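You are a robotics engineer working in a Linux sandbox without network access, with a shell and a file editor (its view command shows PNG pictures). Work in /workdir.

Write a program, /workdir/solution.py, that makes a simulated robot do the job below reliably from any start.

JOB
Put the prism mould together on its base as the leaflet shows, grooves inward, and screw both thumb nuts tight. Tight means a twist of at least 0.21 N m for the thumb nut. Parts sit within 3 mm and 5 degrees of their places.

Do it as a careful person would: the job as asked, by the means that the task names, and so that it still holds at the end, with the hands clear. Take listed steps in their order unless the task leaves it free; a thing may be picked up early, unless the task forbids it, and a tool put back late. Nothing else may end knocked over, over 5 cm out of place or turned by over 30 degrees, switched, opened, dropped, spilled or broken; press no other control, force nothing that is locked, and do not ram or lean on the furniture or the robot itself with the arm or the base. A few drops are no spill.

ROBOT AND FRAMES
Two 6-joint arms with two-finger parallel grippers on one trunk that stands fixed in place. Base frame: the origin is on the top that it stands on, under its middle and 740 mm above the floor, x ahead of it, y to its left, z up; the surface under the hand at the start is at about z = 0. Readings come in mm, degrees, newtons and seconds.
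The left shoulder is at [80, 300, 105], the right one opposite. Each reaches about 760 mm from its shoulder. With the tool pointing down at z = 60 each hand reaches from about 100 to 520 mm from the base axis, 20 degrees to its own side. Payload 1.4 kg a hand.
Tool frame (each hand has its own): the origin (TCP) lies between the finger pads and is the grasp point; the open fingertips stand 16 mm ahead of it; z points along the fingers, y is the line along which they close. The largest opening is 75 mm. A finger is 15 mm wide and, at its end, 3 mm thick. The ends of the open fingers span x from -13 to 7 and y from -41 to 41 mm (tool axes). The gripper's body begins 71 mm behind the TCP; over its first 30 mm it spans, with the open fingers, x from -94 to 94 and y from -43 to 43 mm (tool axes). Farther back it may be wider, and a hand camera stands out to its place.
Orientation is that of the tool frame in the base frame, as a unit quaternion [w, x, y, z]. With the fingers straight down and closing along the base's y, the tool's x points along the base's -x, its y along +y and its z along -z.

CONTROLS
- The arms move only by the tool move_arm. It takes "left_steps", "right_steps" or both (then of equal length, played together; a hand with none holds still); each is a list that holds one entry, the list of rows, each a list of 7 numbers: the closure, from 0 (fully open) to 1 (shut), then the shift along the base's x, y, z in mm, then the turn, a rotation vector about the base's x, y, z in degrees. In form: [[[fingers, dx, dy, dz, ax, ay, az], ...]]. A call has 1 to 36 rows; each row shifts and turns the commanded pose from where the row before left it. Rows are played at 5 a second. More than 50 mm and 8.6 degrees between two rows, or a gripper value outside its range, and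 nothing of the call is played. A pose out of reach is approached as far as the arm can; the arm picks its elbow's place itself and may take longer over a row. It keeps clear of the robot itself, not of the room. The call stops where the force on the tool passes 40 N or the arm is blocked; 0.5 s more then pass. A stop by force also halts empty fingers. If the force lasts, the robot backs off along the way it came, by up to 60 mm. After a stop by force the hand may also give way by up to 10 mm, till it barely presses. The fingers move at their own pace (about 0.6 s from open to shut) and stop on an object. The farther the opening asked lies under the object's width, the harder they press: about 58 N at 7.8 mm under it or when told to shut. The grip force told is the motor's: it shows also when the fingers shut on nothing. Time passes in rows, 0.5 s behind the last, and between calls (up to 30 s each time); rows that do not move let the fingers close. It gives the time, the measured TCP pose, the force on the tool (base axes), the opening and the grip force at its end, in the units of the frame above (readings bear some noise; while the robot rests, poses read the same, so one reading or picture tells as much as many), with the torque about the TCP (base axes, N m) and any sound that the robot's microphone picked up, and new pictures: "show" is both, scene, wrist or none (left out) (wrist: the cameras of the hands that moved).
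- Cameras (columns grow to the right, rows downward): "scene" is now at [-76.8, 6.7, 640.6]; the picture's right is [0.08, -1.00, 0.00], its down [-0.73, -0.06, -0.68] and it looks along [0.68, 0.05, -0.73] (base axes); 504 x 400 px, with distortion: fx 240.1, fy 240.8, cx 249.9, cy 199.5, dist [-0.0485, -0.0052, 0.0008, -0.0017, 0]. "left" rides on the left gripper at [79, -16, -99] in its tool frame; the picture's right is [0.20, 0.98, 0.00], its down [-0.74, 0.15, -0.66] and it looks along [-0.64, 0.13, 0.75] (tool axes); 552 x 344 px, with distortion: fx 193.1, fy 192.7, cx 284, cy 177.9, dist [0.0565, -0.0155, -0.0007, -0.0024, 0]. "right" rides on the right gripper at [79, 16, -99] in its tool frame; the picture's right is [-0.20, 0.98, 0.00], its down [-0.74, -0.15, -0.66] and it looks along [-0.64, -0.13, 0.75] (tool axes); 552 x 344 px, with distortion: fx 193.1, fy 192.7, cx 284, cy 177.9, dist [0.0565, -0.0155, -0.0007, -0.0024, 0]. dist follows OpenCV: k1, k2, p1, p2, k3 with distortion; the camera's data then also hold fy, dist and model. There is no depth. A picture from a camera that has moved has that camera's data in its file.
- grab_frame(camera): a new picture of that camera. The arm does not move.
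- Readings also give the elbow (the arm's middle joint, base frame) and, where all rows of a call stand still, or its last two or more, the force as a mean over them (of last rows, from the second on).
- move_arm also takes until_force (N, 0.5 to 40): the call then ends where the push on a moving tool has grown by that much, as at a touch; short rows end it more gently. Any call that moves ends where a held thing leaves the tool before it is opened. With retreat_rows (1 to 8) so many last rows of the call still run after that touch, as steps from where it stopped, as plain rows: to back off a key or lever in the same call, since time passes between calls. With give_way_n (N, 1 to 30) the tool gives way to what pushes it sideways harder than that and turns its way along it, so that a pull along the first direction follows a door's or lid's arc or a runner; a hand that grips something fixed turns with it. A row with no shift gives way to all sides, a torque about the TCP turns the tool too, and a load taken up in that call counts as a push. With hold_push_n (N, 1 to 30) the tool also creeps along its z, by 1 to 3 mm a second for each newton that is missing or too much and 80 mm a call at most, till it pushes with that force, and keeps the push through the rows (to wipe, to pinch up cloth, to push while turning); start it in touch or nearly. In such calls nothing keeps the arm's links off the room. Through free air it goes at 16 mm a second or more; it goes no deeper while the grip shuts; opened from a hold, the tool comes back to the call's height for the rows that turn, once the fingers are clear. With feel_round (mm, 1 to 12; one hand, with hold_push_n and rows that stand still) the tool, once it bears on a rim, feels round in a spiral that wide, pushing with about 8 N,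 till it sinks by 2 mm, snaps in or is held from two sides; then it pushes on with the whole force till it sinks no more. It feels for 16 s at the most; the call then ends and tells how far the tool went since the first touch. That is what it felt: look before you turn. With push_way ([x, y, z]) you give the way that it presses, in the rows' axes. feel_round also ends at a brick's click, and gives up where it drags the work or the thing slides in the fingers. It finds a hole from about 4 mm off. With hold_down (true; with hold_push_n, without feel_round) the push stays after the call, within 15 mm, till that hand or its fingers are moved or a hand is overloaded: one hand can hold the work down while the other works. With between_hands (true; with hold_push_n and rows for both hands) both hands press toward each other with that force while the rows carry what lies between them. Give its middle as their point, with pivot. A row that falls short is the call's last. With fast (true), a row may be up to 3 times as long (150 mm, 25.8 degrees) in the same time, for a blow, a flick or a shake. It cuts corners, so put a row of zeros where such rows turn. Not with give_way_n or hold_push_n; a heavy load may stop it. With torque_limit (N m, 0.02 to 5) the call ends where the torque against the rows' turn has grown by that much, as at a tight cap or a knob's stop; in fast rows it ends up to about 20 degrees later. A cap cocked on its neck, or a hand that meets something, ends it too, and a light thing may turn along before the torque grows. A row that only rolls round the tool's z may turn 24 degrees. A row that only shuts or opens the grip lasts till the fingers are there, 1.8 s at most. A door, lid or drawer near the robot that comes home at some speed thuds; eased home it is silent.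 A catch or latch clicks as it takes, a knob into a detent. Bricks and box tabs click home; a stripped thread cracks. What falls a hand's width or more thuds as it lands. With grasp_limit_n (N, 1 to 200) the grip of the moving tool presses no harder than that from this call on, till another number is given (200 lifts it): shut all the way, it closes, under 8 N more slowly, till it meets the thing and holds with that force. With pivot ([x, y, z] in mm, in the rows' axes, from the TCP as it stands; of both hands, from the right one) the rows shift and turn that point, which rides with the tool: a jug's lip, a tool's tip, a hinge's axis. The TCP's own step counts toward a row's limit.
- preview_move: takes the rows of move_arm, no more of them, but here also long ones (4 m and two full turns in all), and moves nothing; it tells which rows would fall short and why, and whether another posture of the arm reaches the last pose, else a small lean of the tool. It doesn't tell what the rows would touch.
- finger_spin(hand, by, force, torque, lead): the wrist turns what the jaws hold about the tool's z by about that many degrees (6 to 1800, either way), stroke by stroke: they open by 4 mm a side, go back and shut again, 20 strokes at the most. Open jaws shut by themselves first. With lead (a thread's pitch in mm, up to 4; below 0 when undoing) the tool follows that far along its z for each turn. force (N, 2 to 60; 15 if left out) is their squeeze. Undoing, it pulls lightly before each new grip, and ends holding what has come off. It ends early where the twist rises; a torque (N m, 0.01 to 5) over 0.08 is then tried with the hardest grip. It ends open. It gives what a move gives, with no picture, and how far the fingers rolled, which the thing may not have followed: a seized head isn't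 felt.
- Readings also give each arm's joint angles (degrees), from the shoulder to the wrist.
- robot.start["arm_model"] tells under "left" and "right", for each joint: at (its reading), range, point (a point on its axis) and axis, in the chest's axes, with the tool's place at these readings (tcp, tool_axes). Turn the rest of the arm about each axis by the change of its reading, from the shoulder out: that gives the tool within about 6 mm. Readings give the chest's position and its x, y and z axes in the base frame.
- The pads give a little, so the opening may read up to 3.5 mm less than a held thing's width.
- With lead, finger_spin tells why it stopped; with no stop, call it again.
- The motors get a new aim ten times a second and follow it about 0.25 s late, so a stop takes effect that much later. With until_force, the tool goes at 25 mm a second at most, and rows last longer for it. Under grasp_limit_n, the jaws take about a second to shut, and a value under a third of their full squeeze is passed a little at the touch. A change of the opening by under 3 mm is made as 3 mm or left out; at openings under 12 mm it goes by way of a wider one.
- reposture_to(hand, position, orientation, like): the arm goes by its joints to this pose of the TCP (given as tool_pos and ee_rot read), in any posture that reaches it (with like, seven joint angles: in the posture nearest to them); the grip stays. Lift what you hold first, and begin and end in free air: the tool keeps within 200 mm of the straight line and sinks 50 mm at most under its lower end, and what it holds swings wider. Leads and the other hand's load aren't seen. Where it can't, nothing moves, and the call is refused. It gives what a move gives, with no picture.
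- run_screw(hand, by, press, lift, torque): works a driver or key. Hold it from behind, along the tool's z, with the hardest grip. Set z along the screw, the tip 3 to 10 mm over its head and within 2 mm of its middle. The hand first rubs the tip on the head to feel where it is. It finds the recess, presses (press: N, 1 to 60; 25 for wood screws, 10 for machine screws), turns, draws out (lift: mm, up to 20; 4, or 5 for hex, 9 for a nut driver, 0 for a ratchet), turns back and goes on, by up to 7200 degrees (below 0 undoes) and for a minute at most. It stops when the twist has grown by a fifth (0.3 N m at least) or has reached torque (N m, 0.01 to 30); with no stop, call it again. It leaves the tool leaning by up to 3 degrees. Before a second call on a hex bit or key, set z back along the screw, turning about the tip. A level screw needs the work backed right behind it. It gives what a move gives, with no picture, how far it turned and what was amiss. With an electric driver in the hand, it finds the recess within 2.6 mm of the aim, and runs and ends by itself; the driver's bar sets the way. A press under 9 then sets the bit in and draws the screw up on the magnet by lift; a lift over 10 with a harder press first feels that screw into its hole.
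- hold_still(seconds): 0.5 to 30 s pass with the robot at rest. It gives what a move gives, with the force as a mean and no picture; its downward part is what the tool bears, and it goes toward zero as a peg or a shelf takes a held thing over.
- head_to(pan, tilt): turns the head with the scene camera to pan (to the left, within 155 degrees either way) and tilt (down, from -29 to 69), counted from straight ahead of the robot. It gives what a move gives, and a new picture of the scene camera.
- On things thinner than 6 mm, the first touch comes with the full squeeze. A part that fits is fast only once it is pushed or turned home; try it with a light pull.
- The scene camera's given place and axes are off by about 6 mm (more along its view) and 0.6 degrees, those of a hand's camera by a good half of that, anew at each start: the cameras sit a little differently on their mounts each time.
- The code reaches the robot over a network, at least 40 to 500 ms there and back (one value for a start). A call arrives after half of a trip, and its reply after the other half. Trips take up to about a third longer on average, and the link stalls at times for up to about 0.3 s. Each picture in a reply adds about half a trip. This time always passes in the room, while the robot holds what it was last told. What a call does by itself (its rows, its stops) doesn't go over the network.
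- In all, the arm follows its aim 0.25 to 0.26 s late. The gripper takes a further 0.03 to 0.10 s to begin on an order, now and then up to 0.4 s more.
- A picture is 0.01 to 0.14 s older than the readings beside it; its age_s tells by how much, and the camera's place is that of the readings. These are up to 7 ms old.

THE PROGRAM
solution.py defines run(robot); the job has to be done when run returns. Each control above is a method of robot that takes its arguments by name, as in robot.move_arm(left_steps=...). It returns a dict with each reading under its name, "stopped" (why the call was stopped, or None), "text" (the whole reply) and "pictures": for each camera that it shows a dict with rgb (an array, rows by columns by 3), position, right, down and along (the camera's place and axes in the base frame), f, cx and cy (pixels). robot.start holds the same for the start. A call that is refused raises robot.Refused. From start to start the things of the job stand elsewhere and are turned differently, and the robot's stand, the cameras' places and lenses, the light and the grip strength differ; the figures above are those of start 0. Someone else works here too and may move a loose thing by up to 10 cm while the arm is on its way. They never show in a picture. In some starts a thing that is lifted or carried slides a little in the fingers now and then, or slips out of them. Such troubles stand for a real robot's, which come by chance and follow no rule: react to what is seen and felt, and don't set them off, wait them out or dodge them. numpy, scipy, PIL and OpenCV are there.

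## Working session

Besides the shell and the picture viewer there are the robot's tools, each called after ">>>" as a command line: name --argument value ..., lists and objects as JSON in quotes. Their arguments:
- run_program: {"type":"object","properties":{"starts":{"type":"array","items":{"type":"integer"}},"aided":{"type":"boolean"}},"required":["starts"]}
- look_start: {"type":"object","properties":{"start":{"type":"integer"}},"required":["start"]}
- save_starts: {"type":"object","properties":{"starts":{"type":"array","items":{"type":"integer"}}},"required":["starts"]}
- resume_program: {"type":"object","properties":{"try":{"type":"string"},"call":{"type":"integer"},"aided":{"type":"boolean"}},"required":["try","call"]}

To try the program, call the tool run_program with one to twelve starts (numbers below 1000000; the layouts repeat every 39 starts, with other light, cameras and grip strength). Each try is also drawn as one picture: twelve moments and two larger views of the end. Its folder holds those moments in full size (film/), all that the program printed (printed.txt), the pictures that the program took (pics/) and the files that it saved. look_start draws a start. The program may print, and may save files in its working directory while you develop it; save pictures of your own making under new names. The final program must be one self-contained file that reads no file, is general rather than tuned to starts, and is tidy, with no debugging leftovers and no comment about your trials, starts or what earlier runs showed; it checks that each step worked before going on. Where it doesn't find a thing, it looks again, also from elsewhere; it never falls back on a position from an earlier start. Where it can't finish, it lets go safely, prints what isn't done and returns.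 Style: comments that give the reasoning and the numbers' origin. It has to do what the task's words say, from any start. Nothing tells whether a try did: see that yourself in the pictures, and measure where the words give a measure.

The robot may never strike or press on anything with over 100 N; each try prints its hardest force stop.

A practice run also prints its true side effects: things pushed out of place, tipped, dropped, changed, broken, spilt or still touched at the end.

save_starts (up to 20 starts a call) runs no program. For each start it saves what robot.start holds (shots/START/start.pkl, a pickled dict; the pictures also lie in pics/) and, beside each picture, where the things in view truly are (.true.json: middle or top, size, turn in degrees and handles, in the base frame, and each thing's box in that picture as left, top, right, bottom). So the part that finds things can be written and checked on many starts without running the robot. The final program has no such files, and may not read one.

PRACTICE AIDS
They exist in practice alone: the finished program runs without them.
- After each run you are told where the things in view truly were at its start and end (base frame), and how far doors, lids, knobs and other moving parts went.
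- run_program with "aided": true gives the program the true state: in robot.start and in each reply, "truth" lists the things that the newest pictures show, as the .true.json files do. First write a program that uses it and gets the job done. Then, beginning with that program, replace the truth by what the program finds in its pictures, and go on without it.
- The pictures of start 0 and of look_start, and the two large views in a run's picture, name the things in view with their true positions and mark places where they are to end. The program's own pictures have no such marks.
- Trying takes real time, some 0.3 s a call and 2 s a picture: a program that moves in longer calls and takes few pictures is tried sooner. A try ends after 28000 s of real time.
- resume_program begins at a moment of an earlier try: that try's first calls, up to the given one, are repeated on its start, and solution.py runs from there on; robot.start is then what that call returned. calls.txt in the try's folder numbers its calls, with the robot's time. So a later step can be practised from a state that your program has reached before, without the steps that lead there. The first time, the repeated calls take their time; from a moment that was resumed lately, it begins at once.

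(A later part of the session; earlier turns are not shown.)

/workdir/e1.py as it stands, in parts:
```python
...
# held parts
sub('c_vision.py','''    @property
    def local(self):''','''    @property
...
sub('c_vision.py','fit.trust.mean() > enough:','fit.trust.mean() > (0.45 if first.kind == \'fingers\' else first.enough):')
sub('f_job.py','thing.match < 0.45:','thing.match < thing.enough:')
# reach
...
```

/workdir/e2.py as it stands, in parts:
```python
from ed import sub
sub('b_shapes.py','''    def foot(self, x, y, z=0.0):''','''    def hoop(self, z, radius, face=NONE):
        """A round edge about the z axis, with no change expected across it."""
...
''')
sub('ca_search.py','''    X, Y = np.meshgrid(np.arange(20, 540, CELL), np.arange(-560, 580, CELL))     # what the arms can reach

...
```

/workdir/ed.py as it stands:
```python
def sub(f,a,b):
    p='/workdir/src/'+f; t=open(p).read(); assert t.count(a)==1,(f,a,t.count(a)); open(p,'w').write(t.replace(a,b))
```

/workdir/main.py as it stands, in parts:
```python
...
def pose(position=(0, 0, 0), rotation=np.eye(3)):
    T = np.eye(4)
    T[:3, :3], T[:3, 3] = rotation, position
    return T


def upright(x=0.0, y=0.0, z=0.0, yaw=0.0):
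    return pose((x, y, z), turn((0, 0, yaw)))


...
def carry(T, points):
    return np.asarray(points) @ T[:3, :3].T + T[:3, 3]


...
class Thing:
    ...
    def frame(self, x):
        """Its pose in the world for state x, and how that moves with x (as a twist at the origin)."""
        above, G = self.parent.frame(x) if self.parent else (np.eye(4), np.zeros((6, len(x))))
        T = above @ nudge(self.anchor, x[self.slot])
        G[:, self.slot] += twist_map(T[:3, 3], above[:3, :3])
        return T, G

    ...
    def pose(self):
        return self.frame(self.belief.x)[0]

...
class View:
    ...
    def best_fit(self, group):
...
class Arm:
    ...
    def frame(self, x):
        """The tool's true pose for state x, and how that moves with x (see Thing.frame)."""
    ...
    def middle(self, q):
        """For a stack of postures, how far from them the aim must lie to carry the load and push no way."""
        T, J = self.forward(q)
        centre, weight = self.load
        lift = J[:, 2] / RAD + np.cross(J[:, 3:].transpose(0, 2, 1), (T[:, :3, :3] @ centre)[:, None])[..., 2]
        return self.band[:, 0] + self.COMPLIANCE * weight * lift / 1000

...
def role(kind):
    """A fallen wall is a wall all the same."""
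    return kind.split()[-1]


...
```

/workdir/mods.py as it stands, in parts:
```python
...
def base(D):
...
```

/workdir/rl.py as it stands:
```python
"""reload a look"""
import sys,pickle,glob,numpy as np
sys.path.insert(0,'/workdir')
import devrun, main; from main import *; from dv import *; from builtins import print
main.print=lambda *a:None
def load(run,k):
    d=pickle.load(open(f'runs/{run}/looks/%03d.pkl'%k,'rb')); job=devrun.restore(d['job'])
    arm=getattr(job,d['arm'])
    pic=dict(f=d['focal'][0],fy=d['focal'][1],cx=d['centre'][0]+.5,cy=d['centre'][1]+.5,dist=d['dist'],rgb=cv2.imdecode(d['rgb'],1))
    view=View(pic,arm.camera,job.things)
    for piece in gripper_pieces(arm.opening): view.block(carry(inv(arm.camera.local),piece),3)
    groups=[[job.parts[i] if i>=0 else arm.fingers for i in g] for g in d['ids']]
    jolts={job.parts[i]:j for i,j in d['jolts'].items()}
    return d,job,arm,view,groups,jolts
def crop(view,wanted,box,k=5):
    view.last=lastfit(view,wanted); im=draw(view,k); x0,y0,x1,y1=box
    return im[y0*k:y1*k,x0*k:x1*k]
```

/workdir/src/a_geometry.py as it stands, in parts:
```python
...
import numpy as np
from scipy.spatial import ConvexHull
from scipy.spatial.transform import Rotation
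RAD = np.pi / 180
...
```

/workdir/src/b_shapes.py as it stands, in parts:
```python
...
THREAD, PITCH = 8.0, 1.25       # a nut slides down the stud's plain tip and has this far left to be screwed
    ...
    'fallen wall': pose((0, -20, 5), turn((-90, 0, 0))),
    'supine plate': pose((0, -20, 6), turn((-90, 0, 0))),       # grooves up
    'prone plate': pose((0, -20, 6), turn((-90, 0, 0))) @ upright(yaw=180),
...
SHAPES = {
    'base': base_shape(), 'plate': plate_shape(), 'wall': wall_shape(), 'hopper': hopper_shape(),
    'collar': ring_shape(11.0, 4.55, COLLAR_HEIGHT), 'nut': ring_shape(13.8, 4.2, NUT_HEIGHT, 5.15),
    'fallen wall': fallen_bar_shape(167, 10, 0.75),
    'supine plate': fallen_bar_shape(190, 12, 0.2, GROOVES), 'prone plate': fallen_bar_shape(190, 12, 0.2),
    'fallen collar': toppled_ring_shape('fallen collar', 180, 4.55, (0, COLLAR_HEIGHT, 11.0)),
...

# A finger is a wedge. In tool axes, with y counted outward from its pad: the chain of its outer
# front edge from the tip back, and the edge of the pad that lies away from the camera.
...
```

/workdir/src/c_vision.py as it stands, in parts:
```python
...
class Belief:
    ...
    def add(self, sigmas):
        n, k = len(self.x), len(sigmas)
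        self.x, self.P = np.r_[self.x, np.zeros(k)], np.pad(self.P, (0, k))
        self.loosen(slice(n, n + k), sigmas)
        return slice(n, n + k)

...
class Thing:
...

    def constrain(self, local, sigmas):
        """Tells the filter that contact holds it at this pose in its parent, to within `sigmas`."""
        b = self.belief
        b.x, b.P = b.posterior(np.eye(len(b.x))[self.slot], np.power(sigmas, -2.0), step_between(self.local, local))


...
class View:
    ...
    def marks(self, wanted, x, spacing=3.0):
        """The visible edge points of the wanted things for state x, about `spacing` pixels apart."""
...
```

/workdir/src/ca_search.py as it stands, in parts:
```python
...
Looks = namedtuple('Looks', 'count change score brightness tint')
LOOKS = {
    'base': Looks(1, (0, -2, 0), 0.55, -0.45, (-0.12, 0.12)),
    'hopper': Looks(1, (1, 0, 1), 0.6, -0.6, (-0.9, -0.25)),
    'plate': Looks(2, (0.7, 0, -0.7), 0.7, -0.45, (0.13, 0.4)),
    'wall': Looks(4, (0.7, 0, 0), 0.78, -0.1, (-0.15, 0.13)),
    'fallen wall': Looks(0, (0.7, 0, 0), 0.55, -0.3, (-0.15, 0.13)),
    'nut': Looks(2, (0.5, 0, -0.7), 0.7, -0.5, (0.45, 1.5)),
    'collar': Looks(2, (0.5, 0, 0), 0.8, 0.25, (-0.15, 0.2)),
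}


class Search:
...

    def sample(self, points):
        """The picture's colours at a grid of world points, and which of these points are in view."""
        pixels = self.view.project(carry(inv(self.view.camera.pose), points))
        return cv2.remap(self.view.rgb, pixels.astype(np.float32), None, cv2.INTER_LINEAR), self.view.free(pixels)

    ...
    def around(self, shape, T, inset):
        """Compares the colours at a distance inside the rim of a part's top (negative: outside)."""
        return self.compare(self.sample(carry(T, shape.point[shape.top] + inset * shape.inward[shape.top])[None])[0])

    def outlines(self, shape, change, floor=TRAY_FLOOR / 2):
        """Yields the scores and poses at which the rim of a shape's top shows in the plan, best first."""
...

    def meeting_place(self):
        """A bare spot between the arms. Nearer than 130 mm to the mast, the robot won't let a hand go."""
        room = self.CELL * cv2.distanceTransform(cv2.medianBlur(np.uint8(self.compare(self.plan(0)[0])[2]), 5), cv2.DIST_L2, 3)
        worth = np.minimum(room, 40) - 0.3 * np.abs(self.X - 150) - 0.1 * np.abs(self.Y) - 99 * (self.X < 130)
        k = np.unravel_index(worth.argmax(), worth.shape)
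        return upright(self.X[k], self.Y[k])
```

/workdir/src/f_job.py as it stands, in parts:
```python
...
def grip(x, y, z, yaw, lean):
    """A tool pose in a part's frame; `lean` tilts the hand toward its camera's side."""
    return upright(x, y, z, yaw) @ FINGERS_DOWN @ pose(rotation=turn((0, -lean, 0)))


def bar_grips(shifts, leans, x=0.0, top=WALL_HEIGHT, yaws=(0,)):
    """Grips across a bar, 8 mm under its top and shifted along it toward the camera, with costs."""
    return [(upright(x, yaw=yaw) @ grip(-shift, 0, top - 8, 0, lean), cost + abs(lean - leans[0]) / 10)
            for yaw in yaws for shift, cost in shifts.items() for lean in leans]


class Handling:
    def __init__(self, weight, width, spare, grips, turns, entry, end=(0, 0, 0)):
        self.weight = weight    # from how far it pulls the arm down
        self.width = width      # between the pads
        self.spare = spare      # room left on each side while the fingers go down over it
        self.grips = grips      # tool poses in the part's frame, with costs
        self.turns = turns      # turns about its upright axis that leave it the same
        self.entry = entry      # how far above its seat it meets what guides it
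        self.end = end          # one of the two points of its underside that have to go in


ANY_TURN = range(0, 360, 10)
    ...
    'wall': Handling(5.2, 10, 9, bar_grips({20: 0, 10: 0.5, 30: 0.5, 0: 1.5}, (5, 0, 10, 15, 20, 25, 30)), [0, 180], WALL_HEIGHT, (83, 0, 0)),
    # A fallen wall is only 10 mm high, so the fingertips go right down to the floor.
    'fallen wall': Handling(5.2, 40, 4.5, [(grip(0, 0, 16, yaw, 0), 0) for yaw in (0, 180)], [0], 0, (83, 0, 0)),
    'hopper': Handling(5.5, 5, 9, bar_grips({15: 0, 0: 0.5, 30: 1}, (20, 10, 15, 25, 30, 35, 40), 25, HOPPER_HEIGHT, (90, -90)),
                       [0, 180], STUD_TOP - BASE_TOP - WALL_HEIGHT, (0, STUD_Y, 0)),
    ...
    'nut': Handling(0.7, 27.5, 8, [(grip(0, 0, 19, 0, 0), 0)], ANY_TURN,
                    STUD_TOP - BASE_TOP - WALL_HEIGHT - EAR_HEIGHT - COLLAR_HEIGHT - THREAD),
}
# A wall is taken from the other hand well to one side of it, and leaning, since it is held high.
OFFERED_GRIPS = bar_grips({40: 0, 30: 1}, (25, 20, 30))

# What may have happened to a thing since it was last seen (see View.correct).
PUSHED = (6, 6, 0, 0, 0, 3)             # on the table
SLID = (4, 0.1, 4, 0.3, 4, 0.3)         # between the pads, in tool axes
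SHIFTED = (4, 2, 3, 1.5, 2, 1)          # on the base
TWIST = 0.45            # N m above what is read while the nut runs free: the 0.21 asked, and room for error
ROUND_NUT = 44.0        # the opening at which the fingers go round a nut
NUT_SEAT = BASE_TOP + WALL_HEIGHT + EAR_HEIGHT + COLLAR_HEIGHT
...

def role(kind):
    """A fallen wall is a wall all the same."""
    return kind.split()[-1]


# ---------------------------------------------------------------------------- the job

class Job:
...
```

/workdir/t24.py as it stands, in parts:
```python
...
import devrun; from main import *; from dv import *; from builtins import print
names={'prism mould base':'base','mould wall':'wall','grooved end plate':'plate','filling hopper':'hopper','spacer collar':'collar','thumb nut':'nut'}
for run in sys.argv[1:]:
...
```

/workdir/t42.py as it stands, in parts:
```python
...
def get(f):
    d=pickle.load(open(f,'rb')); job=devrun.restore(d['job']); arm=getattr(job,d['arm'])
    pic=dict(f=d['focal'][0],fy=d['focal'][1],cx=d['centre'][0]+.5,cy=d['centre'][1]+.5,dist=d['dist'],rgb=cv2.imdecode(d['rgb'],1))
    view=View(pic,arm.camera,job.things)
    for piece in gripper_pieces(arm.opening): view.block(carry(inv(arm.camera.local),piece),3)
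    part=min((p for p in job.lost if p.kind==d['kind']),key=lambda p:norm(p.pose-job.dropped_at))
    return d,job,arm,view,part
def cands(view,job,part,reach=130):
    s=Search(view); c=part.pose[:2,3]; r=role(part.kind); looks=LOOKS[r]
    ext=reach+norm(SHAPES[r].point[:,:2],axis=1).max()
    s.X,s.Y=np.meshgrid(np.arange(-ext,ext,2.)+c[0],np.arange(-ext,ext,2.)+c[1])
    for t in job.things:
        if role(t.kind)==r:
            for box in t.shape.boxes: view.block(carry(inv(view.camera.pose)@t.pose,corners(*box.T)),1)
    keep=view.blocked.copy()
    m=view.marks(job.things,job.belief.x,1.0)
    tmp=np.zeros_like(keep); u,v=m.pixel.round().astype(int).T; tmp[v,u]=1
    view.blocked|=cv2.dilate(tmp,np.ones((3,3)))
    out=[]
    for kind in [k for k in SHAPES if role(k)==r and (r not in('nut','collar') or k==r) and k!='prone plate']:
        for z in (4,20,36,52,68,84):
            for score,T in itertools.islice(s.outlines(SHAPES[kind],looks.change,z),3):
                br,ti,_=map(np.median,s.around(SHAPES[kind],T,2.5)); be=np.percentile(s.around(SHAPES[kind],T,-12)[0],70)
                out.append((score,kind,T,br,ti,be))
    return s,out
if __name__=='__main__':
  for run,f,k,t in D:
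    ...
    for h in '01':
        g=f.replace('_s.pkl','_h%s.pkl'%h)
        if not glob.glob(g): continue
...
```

```bash
cd /workdir; cat > t43.py <<'E'
from t42 import *
def hunt(view,job,part):
    s,out=cands(view,job,part); r=role(part.kind); L=LOOKS[r]; b=job.belief
    ok=sorted([o for o in out if L.tint[0]<o[4]<L.tint[1] and o[3]>L.brightness-.55],key=lambda o:-o[0])
    job.lost.discard(part); view.things=job.things; res=[]
    for kind in [k for k in SHAPES if role(k)==r]:
        ring=r in('nut','collar')
        src=r if ring else 'supine plate' if kind=='prone plate' else kind
        for o in [o for o in ok if o[1]==src][:2 if ring else 4]:
            yaws=range(0,SHAPES[kind].period,30) if ring else (0,180) if kind=='plate' else (0,)
            for yaw in yaws:
                part.kind=kind; T=o[2]@upright(yaw=yaw)
                part.put(T,(2,2,2,*( (2,2) if ring else (6,6)),(12 if SHAPES[kind].period>1 else 0) if ring else 2))
                ray=T[:3,3]-view.camera.pose[:3,3]; ray=np.r_[ray/ray[2]*12,0,0,0]; b.P[part.slot,part.slot]+=np.outer(ray,ray)
                fit=view.best_fit([part])
                if len(fit.marks)>=12: res.append((fit.score,fit.trust.mean(),len(fit.marks),kind,part.frame(fit.x)[0],job.base.frame(fit.x)[0]))
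    return sorted(res,key=lambda r:-r[0])
if __name__=='__main__':
  for run,f,k,t in D:
    if k not in sys.argv[1].split(','): continue
    for h in sys.argv[2]:
        g=f.replace('_s.pkl','_h%s.pkl'%h)
        if not glob.glob(g): continue
        d,job,arm,view,part=get(g); t0=time.time()
        res=hunt(view,job,part)
        tb=[x for x in pickle.load(open(f,'rb'))['truth'] if x['name']=='prism mould base'][0]
        def desc(r):
            own=r[4]@TOPPLED.get(r[3],np.eye(4)); c=carry(own,(0,0,SHAPES[k].boxes[:,1,2].max()/2)); e=c-r[5][:3,3]-(np.array(t['centre'])-tb['centre']*np.array([1,1,0]))
            return '%s s%.0f m%.2f n%d e%s t%.0f'%(r[3],r[0],r[1],r[2],e.round().astype(int),np.arccos(own[2,2].clip(-1,1))/RAD),norm(e)
        if not res: print(run[9:],f[-7:-6],h,k,'none'); continue
        other=[r for r in res if r[3]!=res[0][3] or norm(r[4][:3,3]-res[0][4][:3,3])>10]
        print(run[9:],f[-7:-6],h,'z%d t%d'%(t['centre'][2],t['tilt']),'|',desc(res[0])[0],'' if desc(res[0])[1]<9 else 'XXX','|',desc(other[0])[0] if other else '','%.0fs'%(time.time()-t0))
E
export OMP_NUM_THREADS=1 OPENBLAS_NUM_THREADS=1; python t43.py plate,wall,hopper 01 > /tmp/a.txt & python t43.py nut,collar 01 > /tmp/b.txt; wait; cat /tmp/a.txt /tmp/b.txt
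```

```text
start2 1 0 z16 t90 | prone plate s102 m0.84 n196 e[0 0 1] t90  | supine plate s77 m0.58 n276 e[ 0 -1  4] t91 3s
start2 1 1 z16 t90 | supine plate s9 m0.72 n23 e[14  1 -1] t90 XXX | prone plate s8 m0.69 n22 e[14  1  0] t90 2s
start2 2 0 z10 t90 | supine plate s149 m0.80 n299 e[-2  2  1] t93  | prone plate s106 m0.83 n204 e[-2  1  0] t95 4s
start2 2 1 plate none
start2 3 0 z97 t12 | hopper s152 m0.62 n526 e[ 1 -4  1] t14  |  2s
start2 3 1 z97 t12 | hopper s235 m0.70 n589 e[ 1 -4 -9] t13 XXX | hopper s12 m0.33 n513 e[ 81  29 -69] t6 3s
start4 1 0 z18 t90 | fallen wall s52 m0.90 n89 e[1 0 6] t92  | fallen wall s45 m0.87 n84 e[-12  -8   9] t90 3s
start4 1 1 z18 t90 | fallen wall s62 m0.69 n160 e[ 5 -7 19] t96 XXX | fallen wall s59 m0.74 n141 e[-1  1 -2] t80 3s
start4 2 0 z50 t15 | wall s88 m0.84 n173 e[ 1  0 -2] t6  | wall s73 m0.81 n147 e[ -2 -22  -2] t6 3s
start4 2 1 z50 t15 | wall s78 m0.81 n161 e[ 1 -4 -4] t1  | wall s74 m0.82 n145 e[ 2 12  2] t2 3s
start5 1 0 z15 t71 | fallen wall s45 m0.78 n96 e[ 0  0 -7] t91  | fallen wall s41 m0.71 n104 e[-39  -9  58] t80 3s
start5 1 1 z15 t71 | fallen wall s66 m0.90 n114 e[ 0 -1  3] t106  | fallen wall s61 m0.84 n115 e[ 2 -7 14] t96 3s
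start5 2 0 z24 t0 | wall s101 m0.87 n177 e[1 3 1] t1  | wall s97 m0.79 n197 e[-6 -7 17] t3 4s
start5 2 1 z24 t0 | wall s77 m0.89 n130 e[ 1 -1  1] t2  | wall s73 m0.91 n120 e[  1 -10  11] t2 3s
start6 1 0 z21 t104 | prone plate s102 m0.84 n191 e[0 0 1] t102  | supine plate s86 m0.63 n264 e[-15   1  -3] t100 3s
start6 1 1 z21 t104 | prone plate s18 m0.85 n34 e[0 1 1] t92  | supine plate s15 m0.79 n32 e[ 0  1 -2] t94 2s
start6 2 0 z24 t0 | plate s131 m0.86 n235 e[2 0 1] t1  | plate s95 m0.68 n255 e[-3  2 12] t1 4s
start6 2 1 plate none
start6 3 0 z34 t4 | hopper s293 m0.90 n494 e[0 1 0] t4  |  2s
start6 3 1 z34 t4 | hopper s322 m0.89 n551 e[0 1 0] t4  |  2s
start7 1 0 z18 t91 | fallen wall s53 m0.88 n92 e[-1 -1  6] t89  | fallen wall s44 m0.85 n89 e[-19 -21  12] t85 3s
start7 1 1 z18 t91 | fallen wall s74 m0.83 n143 e[ -4   3 -10] t77 XXX | fallen wall s60 m0.71 n152 e[ 4 -6 19] t96 3s
start7 2 0 z55 t90 | fallen wall s56 m0.77 n122 e[-1  1  2] t93  | fallen wall s45 m0.69 n120 e[-17   9  17] t83 3s
start7 2 1 z55 t90 | fallen wall s67 m0.79 n140 e[ 185 -165  -51] t81 XXX | fallen wall s64 m0.77 n140 e[ 173 -158  -41] t80 3s
start7 3 0 z22 t3 | hopper s361 m0.90 n603 e[-2 -2 -1] t3  |  2s
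start7 3 1 z22 t3 | hopper s335 m0.86 n599 e[-2 -1 -2] t3  |  2s
start9 1 0 z28 t3 | wall s72 m0.87 n126 e[-3 -2  2] t6  | wall s68 m0.85 n124 e[-3 -1 14] t6 4s
start9 1 1 z28 t3 | wall s85 m0.82 n167 e[-1 -2  4] t5  | wall s83 m0.78 n173 e[ 4 -5 25] t3 4s
start9 2 0 z9 t90 | fallen wall s83 m0.76 n181 e[-3  1  1] t96  | fallen wall s78 m0.76 n183 e[-1  0  0] t96 4s
start9 2 1 z9 t90 | wall s71 m0.86 n130 e[-77 -69  35] t6 XXX | wall s70 m0.83 n136 e[-77 -60  27] t7 3s
start9 3 0 z64 t0 | hopper s304 m0.89 n512 e[ 1 -1  0] t0  |  2s
start9 3 1 z64 t0 | hopper s366 m0.88 n629 e[1 0 0] t0  | hopper s131 m0.57 n582 e[-47   4  -2] t5 3s
start10 1 0 z14 t91 | supine plate s87 m0.75 n195 e[ 0 -1  2] t92  | prone plate s71 m0.83 n141 e[ 4  1 -3] t96 3s
start10 1 1 z14 t91 | supine plate s96 m0.76 n208 e[1 0 2] t90  | prone plate s65 m0.76 n142 e[1 0 2] t90 2s
start10 2 0 z30 t0 | plate s68 m0.88 n126 e[ 1  0 -1] t0  | plate s55 m0.86 n108 e[-49   7   1] t3 3s
start10 2 1 z30 t0 | plate s99 m0.86 n175 e[0 0 2] t1  | plate s46 m0.62 n160 e[12 -1  0] t4 4s
start10 3 0 z71 t22 | hopper s76 m0.47 n466 e[ 5 14  1] t12 XXX | hopper s48 m0.41 n467 e[-2  0  3] t10 2s
start10 3 1 z71 t22 | hopper s79 m0.44 n569 e[  5   5 -15] t5 XXX |  2s
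start11 1 0 z5 t90 | wall s36 m0.67 n110 e[ 81 201  31] t3 XXX | fallen wall s31 m0.63 n97 e[-163  -94   52] t88 3s
start11 1 1 z5 t90 | fallen wall s81 m0.84 n151 e[-1  0  1] t92  | fallen wall s38 m0.75 n87 e[-151   90   57] t97 3s
start11 2 0 z30 t0 | wall s66 m0.89 n113 e[-2  0 -2] t2  | fallen wall s52 m0.86 n94 e[ 123 -124  -28] t92 3s
start11 2 1 z30 t0 | fallen wall s84 m0.85 n154 e[ 124 -124  -29] t93 XXX | wall s70 m0.90 n118 e[-1 -1  2] t3 3s
start11 3 0 z16 t90 | fallen wall s80 m0.83 n156 e[0 0 1] t96  | wall s59 m0.89 n101 e[-45 -23  11] t3 3s
start11 3 1 z16 t90 | fallen wall s100 m0.84 n187 e[  82 -140  -21] t96 XXX | fallen wall s92 m0.79 n189 e[  76 -135  -13] t93 3s
start11 4 0 z22 t3 | hopper s378 m0.90 n636 e[-2 -2 -1] t3  |  2s
start11 4 1 z22 t3 | hopper s337 m0.88 n583 e[-1  0 -1] t3  |  2s
start13 1 0 z55 t90 | wall s33 m0.67 n93 e[ 112 -130  -48] t4 XXX | fallen wall s28 m0.69 n81 e[ -66 -157    2] t74 3s
start13 1 1 z55 t90 | wall s67 m0.63 n205 e[ 92 -99 -28] t3 XXX | wall s64 m0.65 n188 e[ 119 -101  -53] t2 3s
start13 2 0 z20 t92 | fallen wall s62 m0.90 n106 e[ 2 -3 -2] t91  | fallen wall s55 m0.85 n102 e[-2  4  3] t89 3s
start13 2 1 z20 t92 | fallen wall s83 m0.75 n186 e[-1 -1  3] t89  | fallen wall s76 m0.72 n189 e[-1 -9 14] t82 4s
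start13 3 0 z24 t3 | hopper s330 m0.88 n572 e[0 0 0] t3  |  2s
start13 3 1 z24 t3 | hopper s216 m0.89 n366 e[ 0 -1  0] t4  |  2s
start2 4 0 z16 t0 | collar s29 m0.89 n49 e[-2  1  4] t1  | fallen collar s13 m0.70 n38 e[  6   4 -18] t92 3s
start2 4 1 z16 t0 | collar s27 m0.88 n47 e[-1  1  2] t1  | fallen collar s15 m0.71 n40 e[  5  -6 -21] t87 2s
start2 5 0 z20 t90 | fallen collar s23 m0.71 n61 e[ 0 -4 14] t89 XXX | fallen collar s18 m0.70 n53 e[ -7 -22  65] t93 3s
start2 5 1 z20 t90 | collar s32 m0.90 n54 e[ -14 -118   -2] t1 XXX | fallen collar s21 m0.71 n56 e[ -15 -126  -14] t87 3s
start2 6 0 z12 t180 | upturned nut s46 m0.78 n97 e[-1  1  2] t178  | nut s29 m0.78 n60 e[-1  1 -3] t0 5s
start2 6 1 z12 t180 | upturned nut s26 m0.85 n49 e[ 1 -1 -3] t177  | fallen nut s19 m0.71 n53 e[-5 12  8] t88 4s
start2 7 0 z18 t0 | nut s30 m0.86 n53 e[0 1 1] t0  | fallen nut s17 m0.57 n67 e[ 2 -5  6] t87 4s
start2 7 1 z18 t0 | upturned nut s30 m0.82 n59 e[  38 -138  -11] t178 XXX | fallen nut s22 m0.72 n57 e[  32 -121    4] t86 4s
start5 4 0 z98 t0 | nut s20 m0.82 n39 e[-1  0 -1] t0  | upturned nut s17 m0.63 n65 e[-1  0  4] t179 4s
start5 4 1 z98 t0 | nut s29 m0.89 n53 e[ 0  0 -1] t1  | upturned nut s22 m0.57 n88 e[-1  0  4] t179 5s
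start6 4 0 z49 t3 | collar s22 m0.90 n37 e[-1  0  4] t2  | fallen collar s15 m0.69 n43 e[-9 -8 27] t91 3s
start6 4 1 z49 t3 | collar s17 m0.87 n31 e[-1  1  4] t3  | fallen collar s10 m0.65 n32 e[ 0 -1  0] t90 2s
start6 5 0 z16 t0 | collar s26 m0.89 n44 e[-5  0  3] t1  | fallen collar s14 m0.68 n39 e[  6   1 -19] t93 2s
start6 5 1 z16 t0 | collar s25 m0.87 n46 e[-3  1  2] t1  | fallen collar s12 m0.64 n40 e[  2  -8 -22] t86 2s
start6 6 0 z12 t0 | nut s20 m0.83 n39 e[-1  1  0] t1  | upturned nut s19 m0.60 n65 e[-2  1  8] t178 4s
start6 6 1 z12 t0 | nut s16 m0.84 n31 e[-1 -1 -3] t2  | upturned nut s16 m0.61 n52 e[-1  0  2] t179 4s
start6 7 0 z12 t0 | nut s19 m0.84 n46 e[ 1 -2 -7] t10  | fallen nut s15 m0.62 n52 e[-1 -7 -2] t91 4s
start6 7 1 z12 t0 | fallen nut s18 m0.66 n53 e[ 40 -66  10] t86 XXX | nut s16 m0.90 n28 e[ 46 -81  -5] t2 4s
start9 4 0 z16 t0 | collar s28 m0.86 n49 e[1 0 2] t1  | fallen collar s18 m0.69 n47 e[ 4 -6 -8] t87 2s
start9 4 1 z16 t0 | collar s26 m0.88 n46 e[-1  0  4] t0  | fallen collar s14 m0.66 n42 e[  9  -3 -18] t87 2s
start10 4 0 z16 t0 | collar s27 m0.88 n47 e[1 1 4] t1  | fallen collar s15 m0.65 n45 e[  6  -7 -14] t87 2s
start10 4 1 z16 t0 | collar s26 m0.88 n45 e[0 0 5] t1  | fallen collar s11 m0.56 n45 e[  7   0 -14] t92 2s
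start13 4 0 z13 t90 | fallen nut s30 m0.78 n62 e[ 0 -1  1] t90  | upturned nut s21 m0.60 n78 e[ 2 -1  2] t174 5s
start13 4 1 z13 t90 | fallen nut s17 m0.78 n44 e[ 3 -2 -5] t91  | fallen nut s14 m0.69 n45 e[-4  4 16] t86 4s
start13 5 0 z22 t0 | collar s19 m0.84 n36 e[-1  0  2] t1  | fallen collar s11 m0.58 n41 e[-3 -5 10] t88 2s
start13 5 1 z22 t0 | collar s18 m0.89 n31 e[-1  0  2] t0  | fallen collar s14 m0.68 n40 e[-4 -1 26] t90 2s
start14 1 0 z90 t0 | collar s20 m0.90 n33 e[-1 -1  2] t0  | fallen collar s14 m0.76 n32 e[ 4  2 -6] t93 3s
start14 1 1 z90 t0 | collar s26 m0.90 n47 e[0 1 2] t0  | fallen collar s16 m0.66 n48 e[ 4 -2 -5] t89 3s
start14 2 0 z12 t0 | collar s28 m0.87 n50 e[0 0 1] t0  | fallen collar s17 m0.65 n53 e[ -1 -11 -20] t86 3s
start14 2 1 z12 t0 | collar s40 m0.90 n67 e[115 -64  79] t1 XXX | fallen collar s21 m0.58 n82 e[115 -63  80] t86 3s
start14 3 0 z98 t0 | upturned nut s21 m0.70 n54 e[2 1 2] t177  | fallen nut s20 m0.68 n55 e[ 2  1 -1] t90 4s
start14 3 1 z98 t0 | nut s24 m0.89 n45 e[ 1 -1 -2] t1  | upturned nut s21 m0.61 n78 e[ 1 -1  3] t177 5s
start14 4 0 z12 t0 | nut s20 m0.80 n44 e[ 2 -2 -4] t4  | fallen nut s15 m0.75 n45 e[ 4 -3  4] t82 4s
start14 4 1 z12 t0 | nut s19 m0.83 n44 e[ 0 -5 -7] t8 XXX | fallen nut s15 m0.59 n57 e[-2 -2  0] t92 4s
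start16 1 0 z20 t90 | fallen collar s14 m0.77 n32 e[-4 -1  5] t90  | fallen collar s12 m0.77 n30 e[-29  -7  43] t89 2s
start16 1 1 z20 t90 | fallen collar s6 m0.55 n35 e[ -90 -104   64] t91 XXX | fallen collar s4 m0.69 n16 e[ -84 -132   31] t90 3s
start16 2 0 z8 t0 | upturned nut s22 m0.59 n93 e[0 0 6] t171  | nut s21 m0.90 n40 e[ 2  1 -3] t6 5s
start16 2 1 nut none
start16 3 0 z8 t0 | nut s26 m0.88 n50 e[132 -76  -2] t2 XXX | fallen nut s22 m0.62 n90 e[113 -87  72] t92 5s
start16 3 1 nut none
start18 1 0 z16 t0 | collar s28 m0.89 n48 e[-2  0  3] t1  | fallen collar s13 m0.67 n36 e[  1   0 -17] t91 3s
start18 1 1 z16 t0 | collar s28 m0.90 n47 e[-2  1  2] t1  | fallen collar s12 m0.71 n33 e[ -2  -2 -17] t92 3s
start18 2 0 z12 t0 | nut s24 m0.88 n48 e[ 2  0 -4] t8  | upturned nut s20 m0.59 n92 e[1 0 3] t170 5s
start18 2 1 z12 t0 | upturned nut s6 m0.59 n20 e[ -3 -46  41] t179 XXX | fallen nut s5 m0.61 n33 e[ -6 -32  53] t89 4s
start18 3 0 z12 t0 | nut s26 m0.77 n58 e[ 6 82 -5] t5 XXX | nut s24 m0.84 n46 e[ 0  0 -2] t3 5s
start18 3 1 z12 t0 | nut s21 m0.87 n46 e[-1 -2 -7] t9  | upturned nut s19 m0.61 n81 e[-1  0  0] t170 5s
```

```bash
cd /workdir; cat > e3.py <<'E'
from ed import sub
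sub('a_geometry.py','from scipy.spatial import ConvexHull','from scipy.optimize import linear_sum_assignment\nfrom scipy.spatial import ConvexHull')
sub('b_shapes.py','''# A finger is a wedge.''','''
def role(kind):
    """A fallen wall is a wall all the same."""
    return kind.split()[-1]


# A finger is a wedge.''')
sub('f_job.py','''def role(kind):
    """A fallen wall is a wall all the same."""
    return kind.split()[-1]


''','')
sub('c_vision.py','''    def constrain(self, local, sigmas):''','''    def loosen_along(self, way):
        """Adds doubt of one sigma along that vector, in its parent's axes."""
        step = np.r_[way, 0, 0, 0]
        self.belief.P[self.slot, self.slot] += np.outer(step, step)

    def constrain(self, local, sigmas):''')
sub('ca_search.py','''    'fallen wall': Looks(0, (0.7, 0, 0), 0.55, -0.3, (-0.15, 0.13)),
''','')
sub('ca_search.py','''    'collar': Looks(2, (0.5, 0, 0), 0.8, 0.25, (-0.15, 0.2)),
}
''','''    'collar': Looks(2, (0.5, 0, 0), 0.8, 0.25, (-0.15, 0.2)),
}
RINGS = 'collar', 'nut'
''')
sub('ca_search.py','''    def meeting_place(self):''','''    def candidates(self, name, middle):
        """Yields kinds and poses in which a dropped part may lie near `middle`, on anything up to the studs' tips."""
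        looks, span = LOOKS[name], np.arange(-1, 1, 1 / 120 if name not in RINGS else 1 / 80)
        self.X, self.Y = np.meshgrid(*(middle[:, None] + span * len(span) / 2 * self.CELL))
        for kind in SHAPES:
            if role(kind) == name:
                shape, found = SHAPES[name if name in RINGS else kind], []      # any way up, a ring is about round
                for floor in range(4, 90, 16):
                    for score, T in itertools.islice(self.outlines(shape, looks.change, floor), 3):
                        brightness, tint, _ = map(np.median, self.around(shape, T, 2.5))
                        if brightness > looks.brightness - 0.55 and looks.tint[0] < tint < looks.tint[1]:       # a slope is darker
                            found.append((score, T))
                yaws = range(0, SHAPES[kind].period, 30) if name in RINGS else (0, 180) if kind == 'plate' else [0]
                for (_, T), yaw in itertools.product(sorted(found, key=lambda f: -f[0])[:2 if name in RINGS else 5], yaws):
                    yield kind, T @ upright(yaw=yaw)

    def meeting_place(self):''')
sub('ca_search.py','''    def sample(self, points):''','''    def explain(self, things):
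        """The edges of known parts are no other part's, though one may lie across them."""
        for u, v in self.view.marks(things, self.view.belief.x, spacing=1.0).pixel.round().astype(int):
            self.view.blocked[v - 1:v + 2, u - 1:u + 2] = 1

    def sample(self, points):''')
sub('ca_search.py','''        looks, span = LOOKS[name], np.arange(-1, 1, 1 / 120 if name not in RINGS else 1 / 80)
        self.X, self.Y = np.meshgrid(*(middle[:, None] + span * len(span) / 2 * self.CELL))
''','''        looks, reach = LOOKS[name], 140 + SHAPES[name].point[:, :2].max()
        self.X, self.Y = np.meshgrid(*np.add.outer(middle, np.arange(-reach, reach, self.CELL)))
''')

# ---- job
sub('f_job.py','''class Handling:''','''def flat_grips(shifts):
    """Grips on the edges of a fallen bar. It is only 10 mm high, so the fingertips go right down to the floor."""
    return [(grip(shift, 0, 0, yaw, lean) @ upright(z=-16 - abs(lean) / 7), cost + abs(lean) / 5)
            for yaw in (0, 180) for shift, cost in shifts.items() for lean in (0, 12, -12)]


def tipping_grips(height, by_ends=False):
    """Grips on a toppled ring's middle at that height, best with the fingers pointing away from its top.

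    The camera lets the hand lean by 40 degrees and its heel by 30 the other way. By its ends it can only be moved.
    """
    ways = [(180, 40, 0), (0, -30, 0), (180, 25, 3), (0, -15, 3), (0, 0, 8), (180, 0, 10)] + [(90, 0, 14), (270, 0, 14)] * by_ends
    return [(grip(0, 0, height, yaw, lean) @ upright(z=-max(9, (18 - height) / np.cos(lean * RAD))), cost)
            for yaw, lean, cost in ways]


class Handling:''')
sub('f_job.py','''    # A fallen wall is only 10 mm high, so the fingertips go right down to the floor.
    'fallen wall': Handling(5.2, 40, 4.5, [(grip(0, 0, 16, yaw, 0), 0) for yaw in (0, 180)], [0], 0, (83, 0, 0)),
''','')
sub('f_job.py','''COLLAR_HEIGHT - THREAD),
}
# A wall is taken from the other hand well to one side of it, and leaning, since it is held high.
OFFERED_GRIPS = bar_grips({40: 0, 30: 1}, (25, 20, 30))
''','''COLLAR_HEIGHT - THREAD),
    'fallen wall': Handling(5.2, 40, 4.5, flat_grips(FLAT_SHIFTS), [0], 0, (83, 0, 0)),
    'supine plate': Handling(7.2, 40, 4.5, flat_grips(FLAT_SHIFTS), [0], 0, (95, 0, 0)),
    'prone plate': Handling(7.2, 40, 4.5, flat_grips(FLAT_SHIFTS), [0], 0, (95, 0, 0)),
    'fallen collar': Handling(0.5, 23, 7, tipping_grips(11, by_ends=True), [0, 180], 0),
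    'fallen nut': Handling(0.7, 27.5, 8, tipping_grips(13.8), [0], 0),
    'upturned nut': Handling(0.7, 27.5, 8, tipping_grips(5.4), ANY_TURN, 0),
}
# A bar is taken from the other hand well to one side of it, and leaning, since it is held high.
OFFERED_GRIPS = bar_grips({40: 0, 30: 1, 55: 2}, (25, 20, 30), yaws=(0, 180))
''')
E
python e3.py; grep -n "held_out\|15 \* arm.side" src/f_job.py; grep -n "STEP\|choose\|Trouble\|held\|closed" runs/023_start0/dev.txt | tail -20
```

```text
540:    def held_out(self, arm):
553:        plan = min((self.choose(arm, part, self.held_out(arm), 0) for arm in self.arms), key=lambda plan: plan.cost)
558:        plan = plan._replace(hold=pose((-15 * arm.side, 0, 16), plan.hold[:3, :3]))
562:        level = self.over(arm, self.held_out(arm), 0)
150:STEP ('wall', 75.0)
151:choose left wall 0 0.8121897207938674 0.5475115713972915
152:choose right wall 3 1093.0954040063436 0.4615349170781555
157:  closed 9.9 58.2
159:  held [-0.54  0.04  1.8  -0.03 -0.17  0.04] [2.1, 0.0, -5.5]
186:STEP ('wall', 25.0)
187:choose left wall 0 0.7893965994217369 0.5039155942757902
188:choose right wall 2 1093.1254350234317 0.4063900737869303
193:  closed 9.9 58.0
195:  held [ 0.05  0.03  0.46  0.19 -0.11  0.01] [-0.6, -0.3, -5.1]
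211:STEP ('wall', -25.0)
212:choose left wall 0 0.777249335754665 0.4498072396487419
213:choose right wall 0 1093.091118122771 0.34828388080119616
218:  closed 9.9 57.9
220:  held [-0.12  0.02  0.44  0.01 -0.1   0.04] [-0.8, -0.1, -5.5]
237:STEP ('wall', -75.0)
238:choose left wall 0 0.8063538364373225 0.3846546451759032
239:choose right wall 0 1093.1063135019638 0.290519695399666
245:  closed 9.9 58.1
247:  held [-0.53 -0.01  0.68 -0.06  0.02 -0.08] [0.9, 0.0, -5.6]
```

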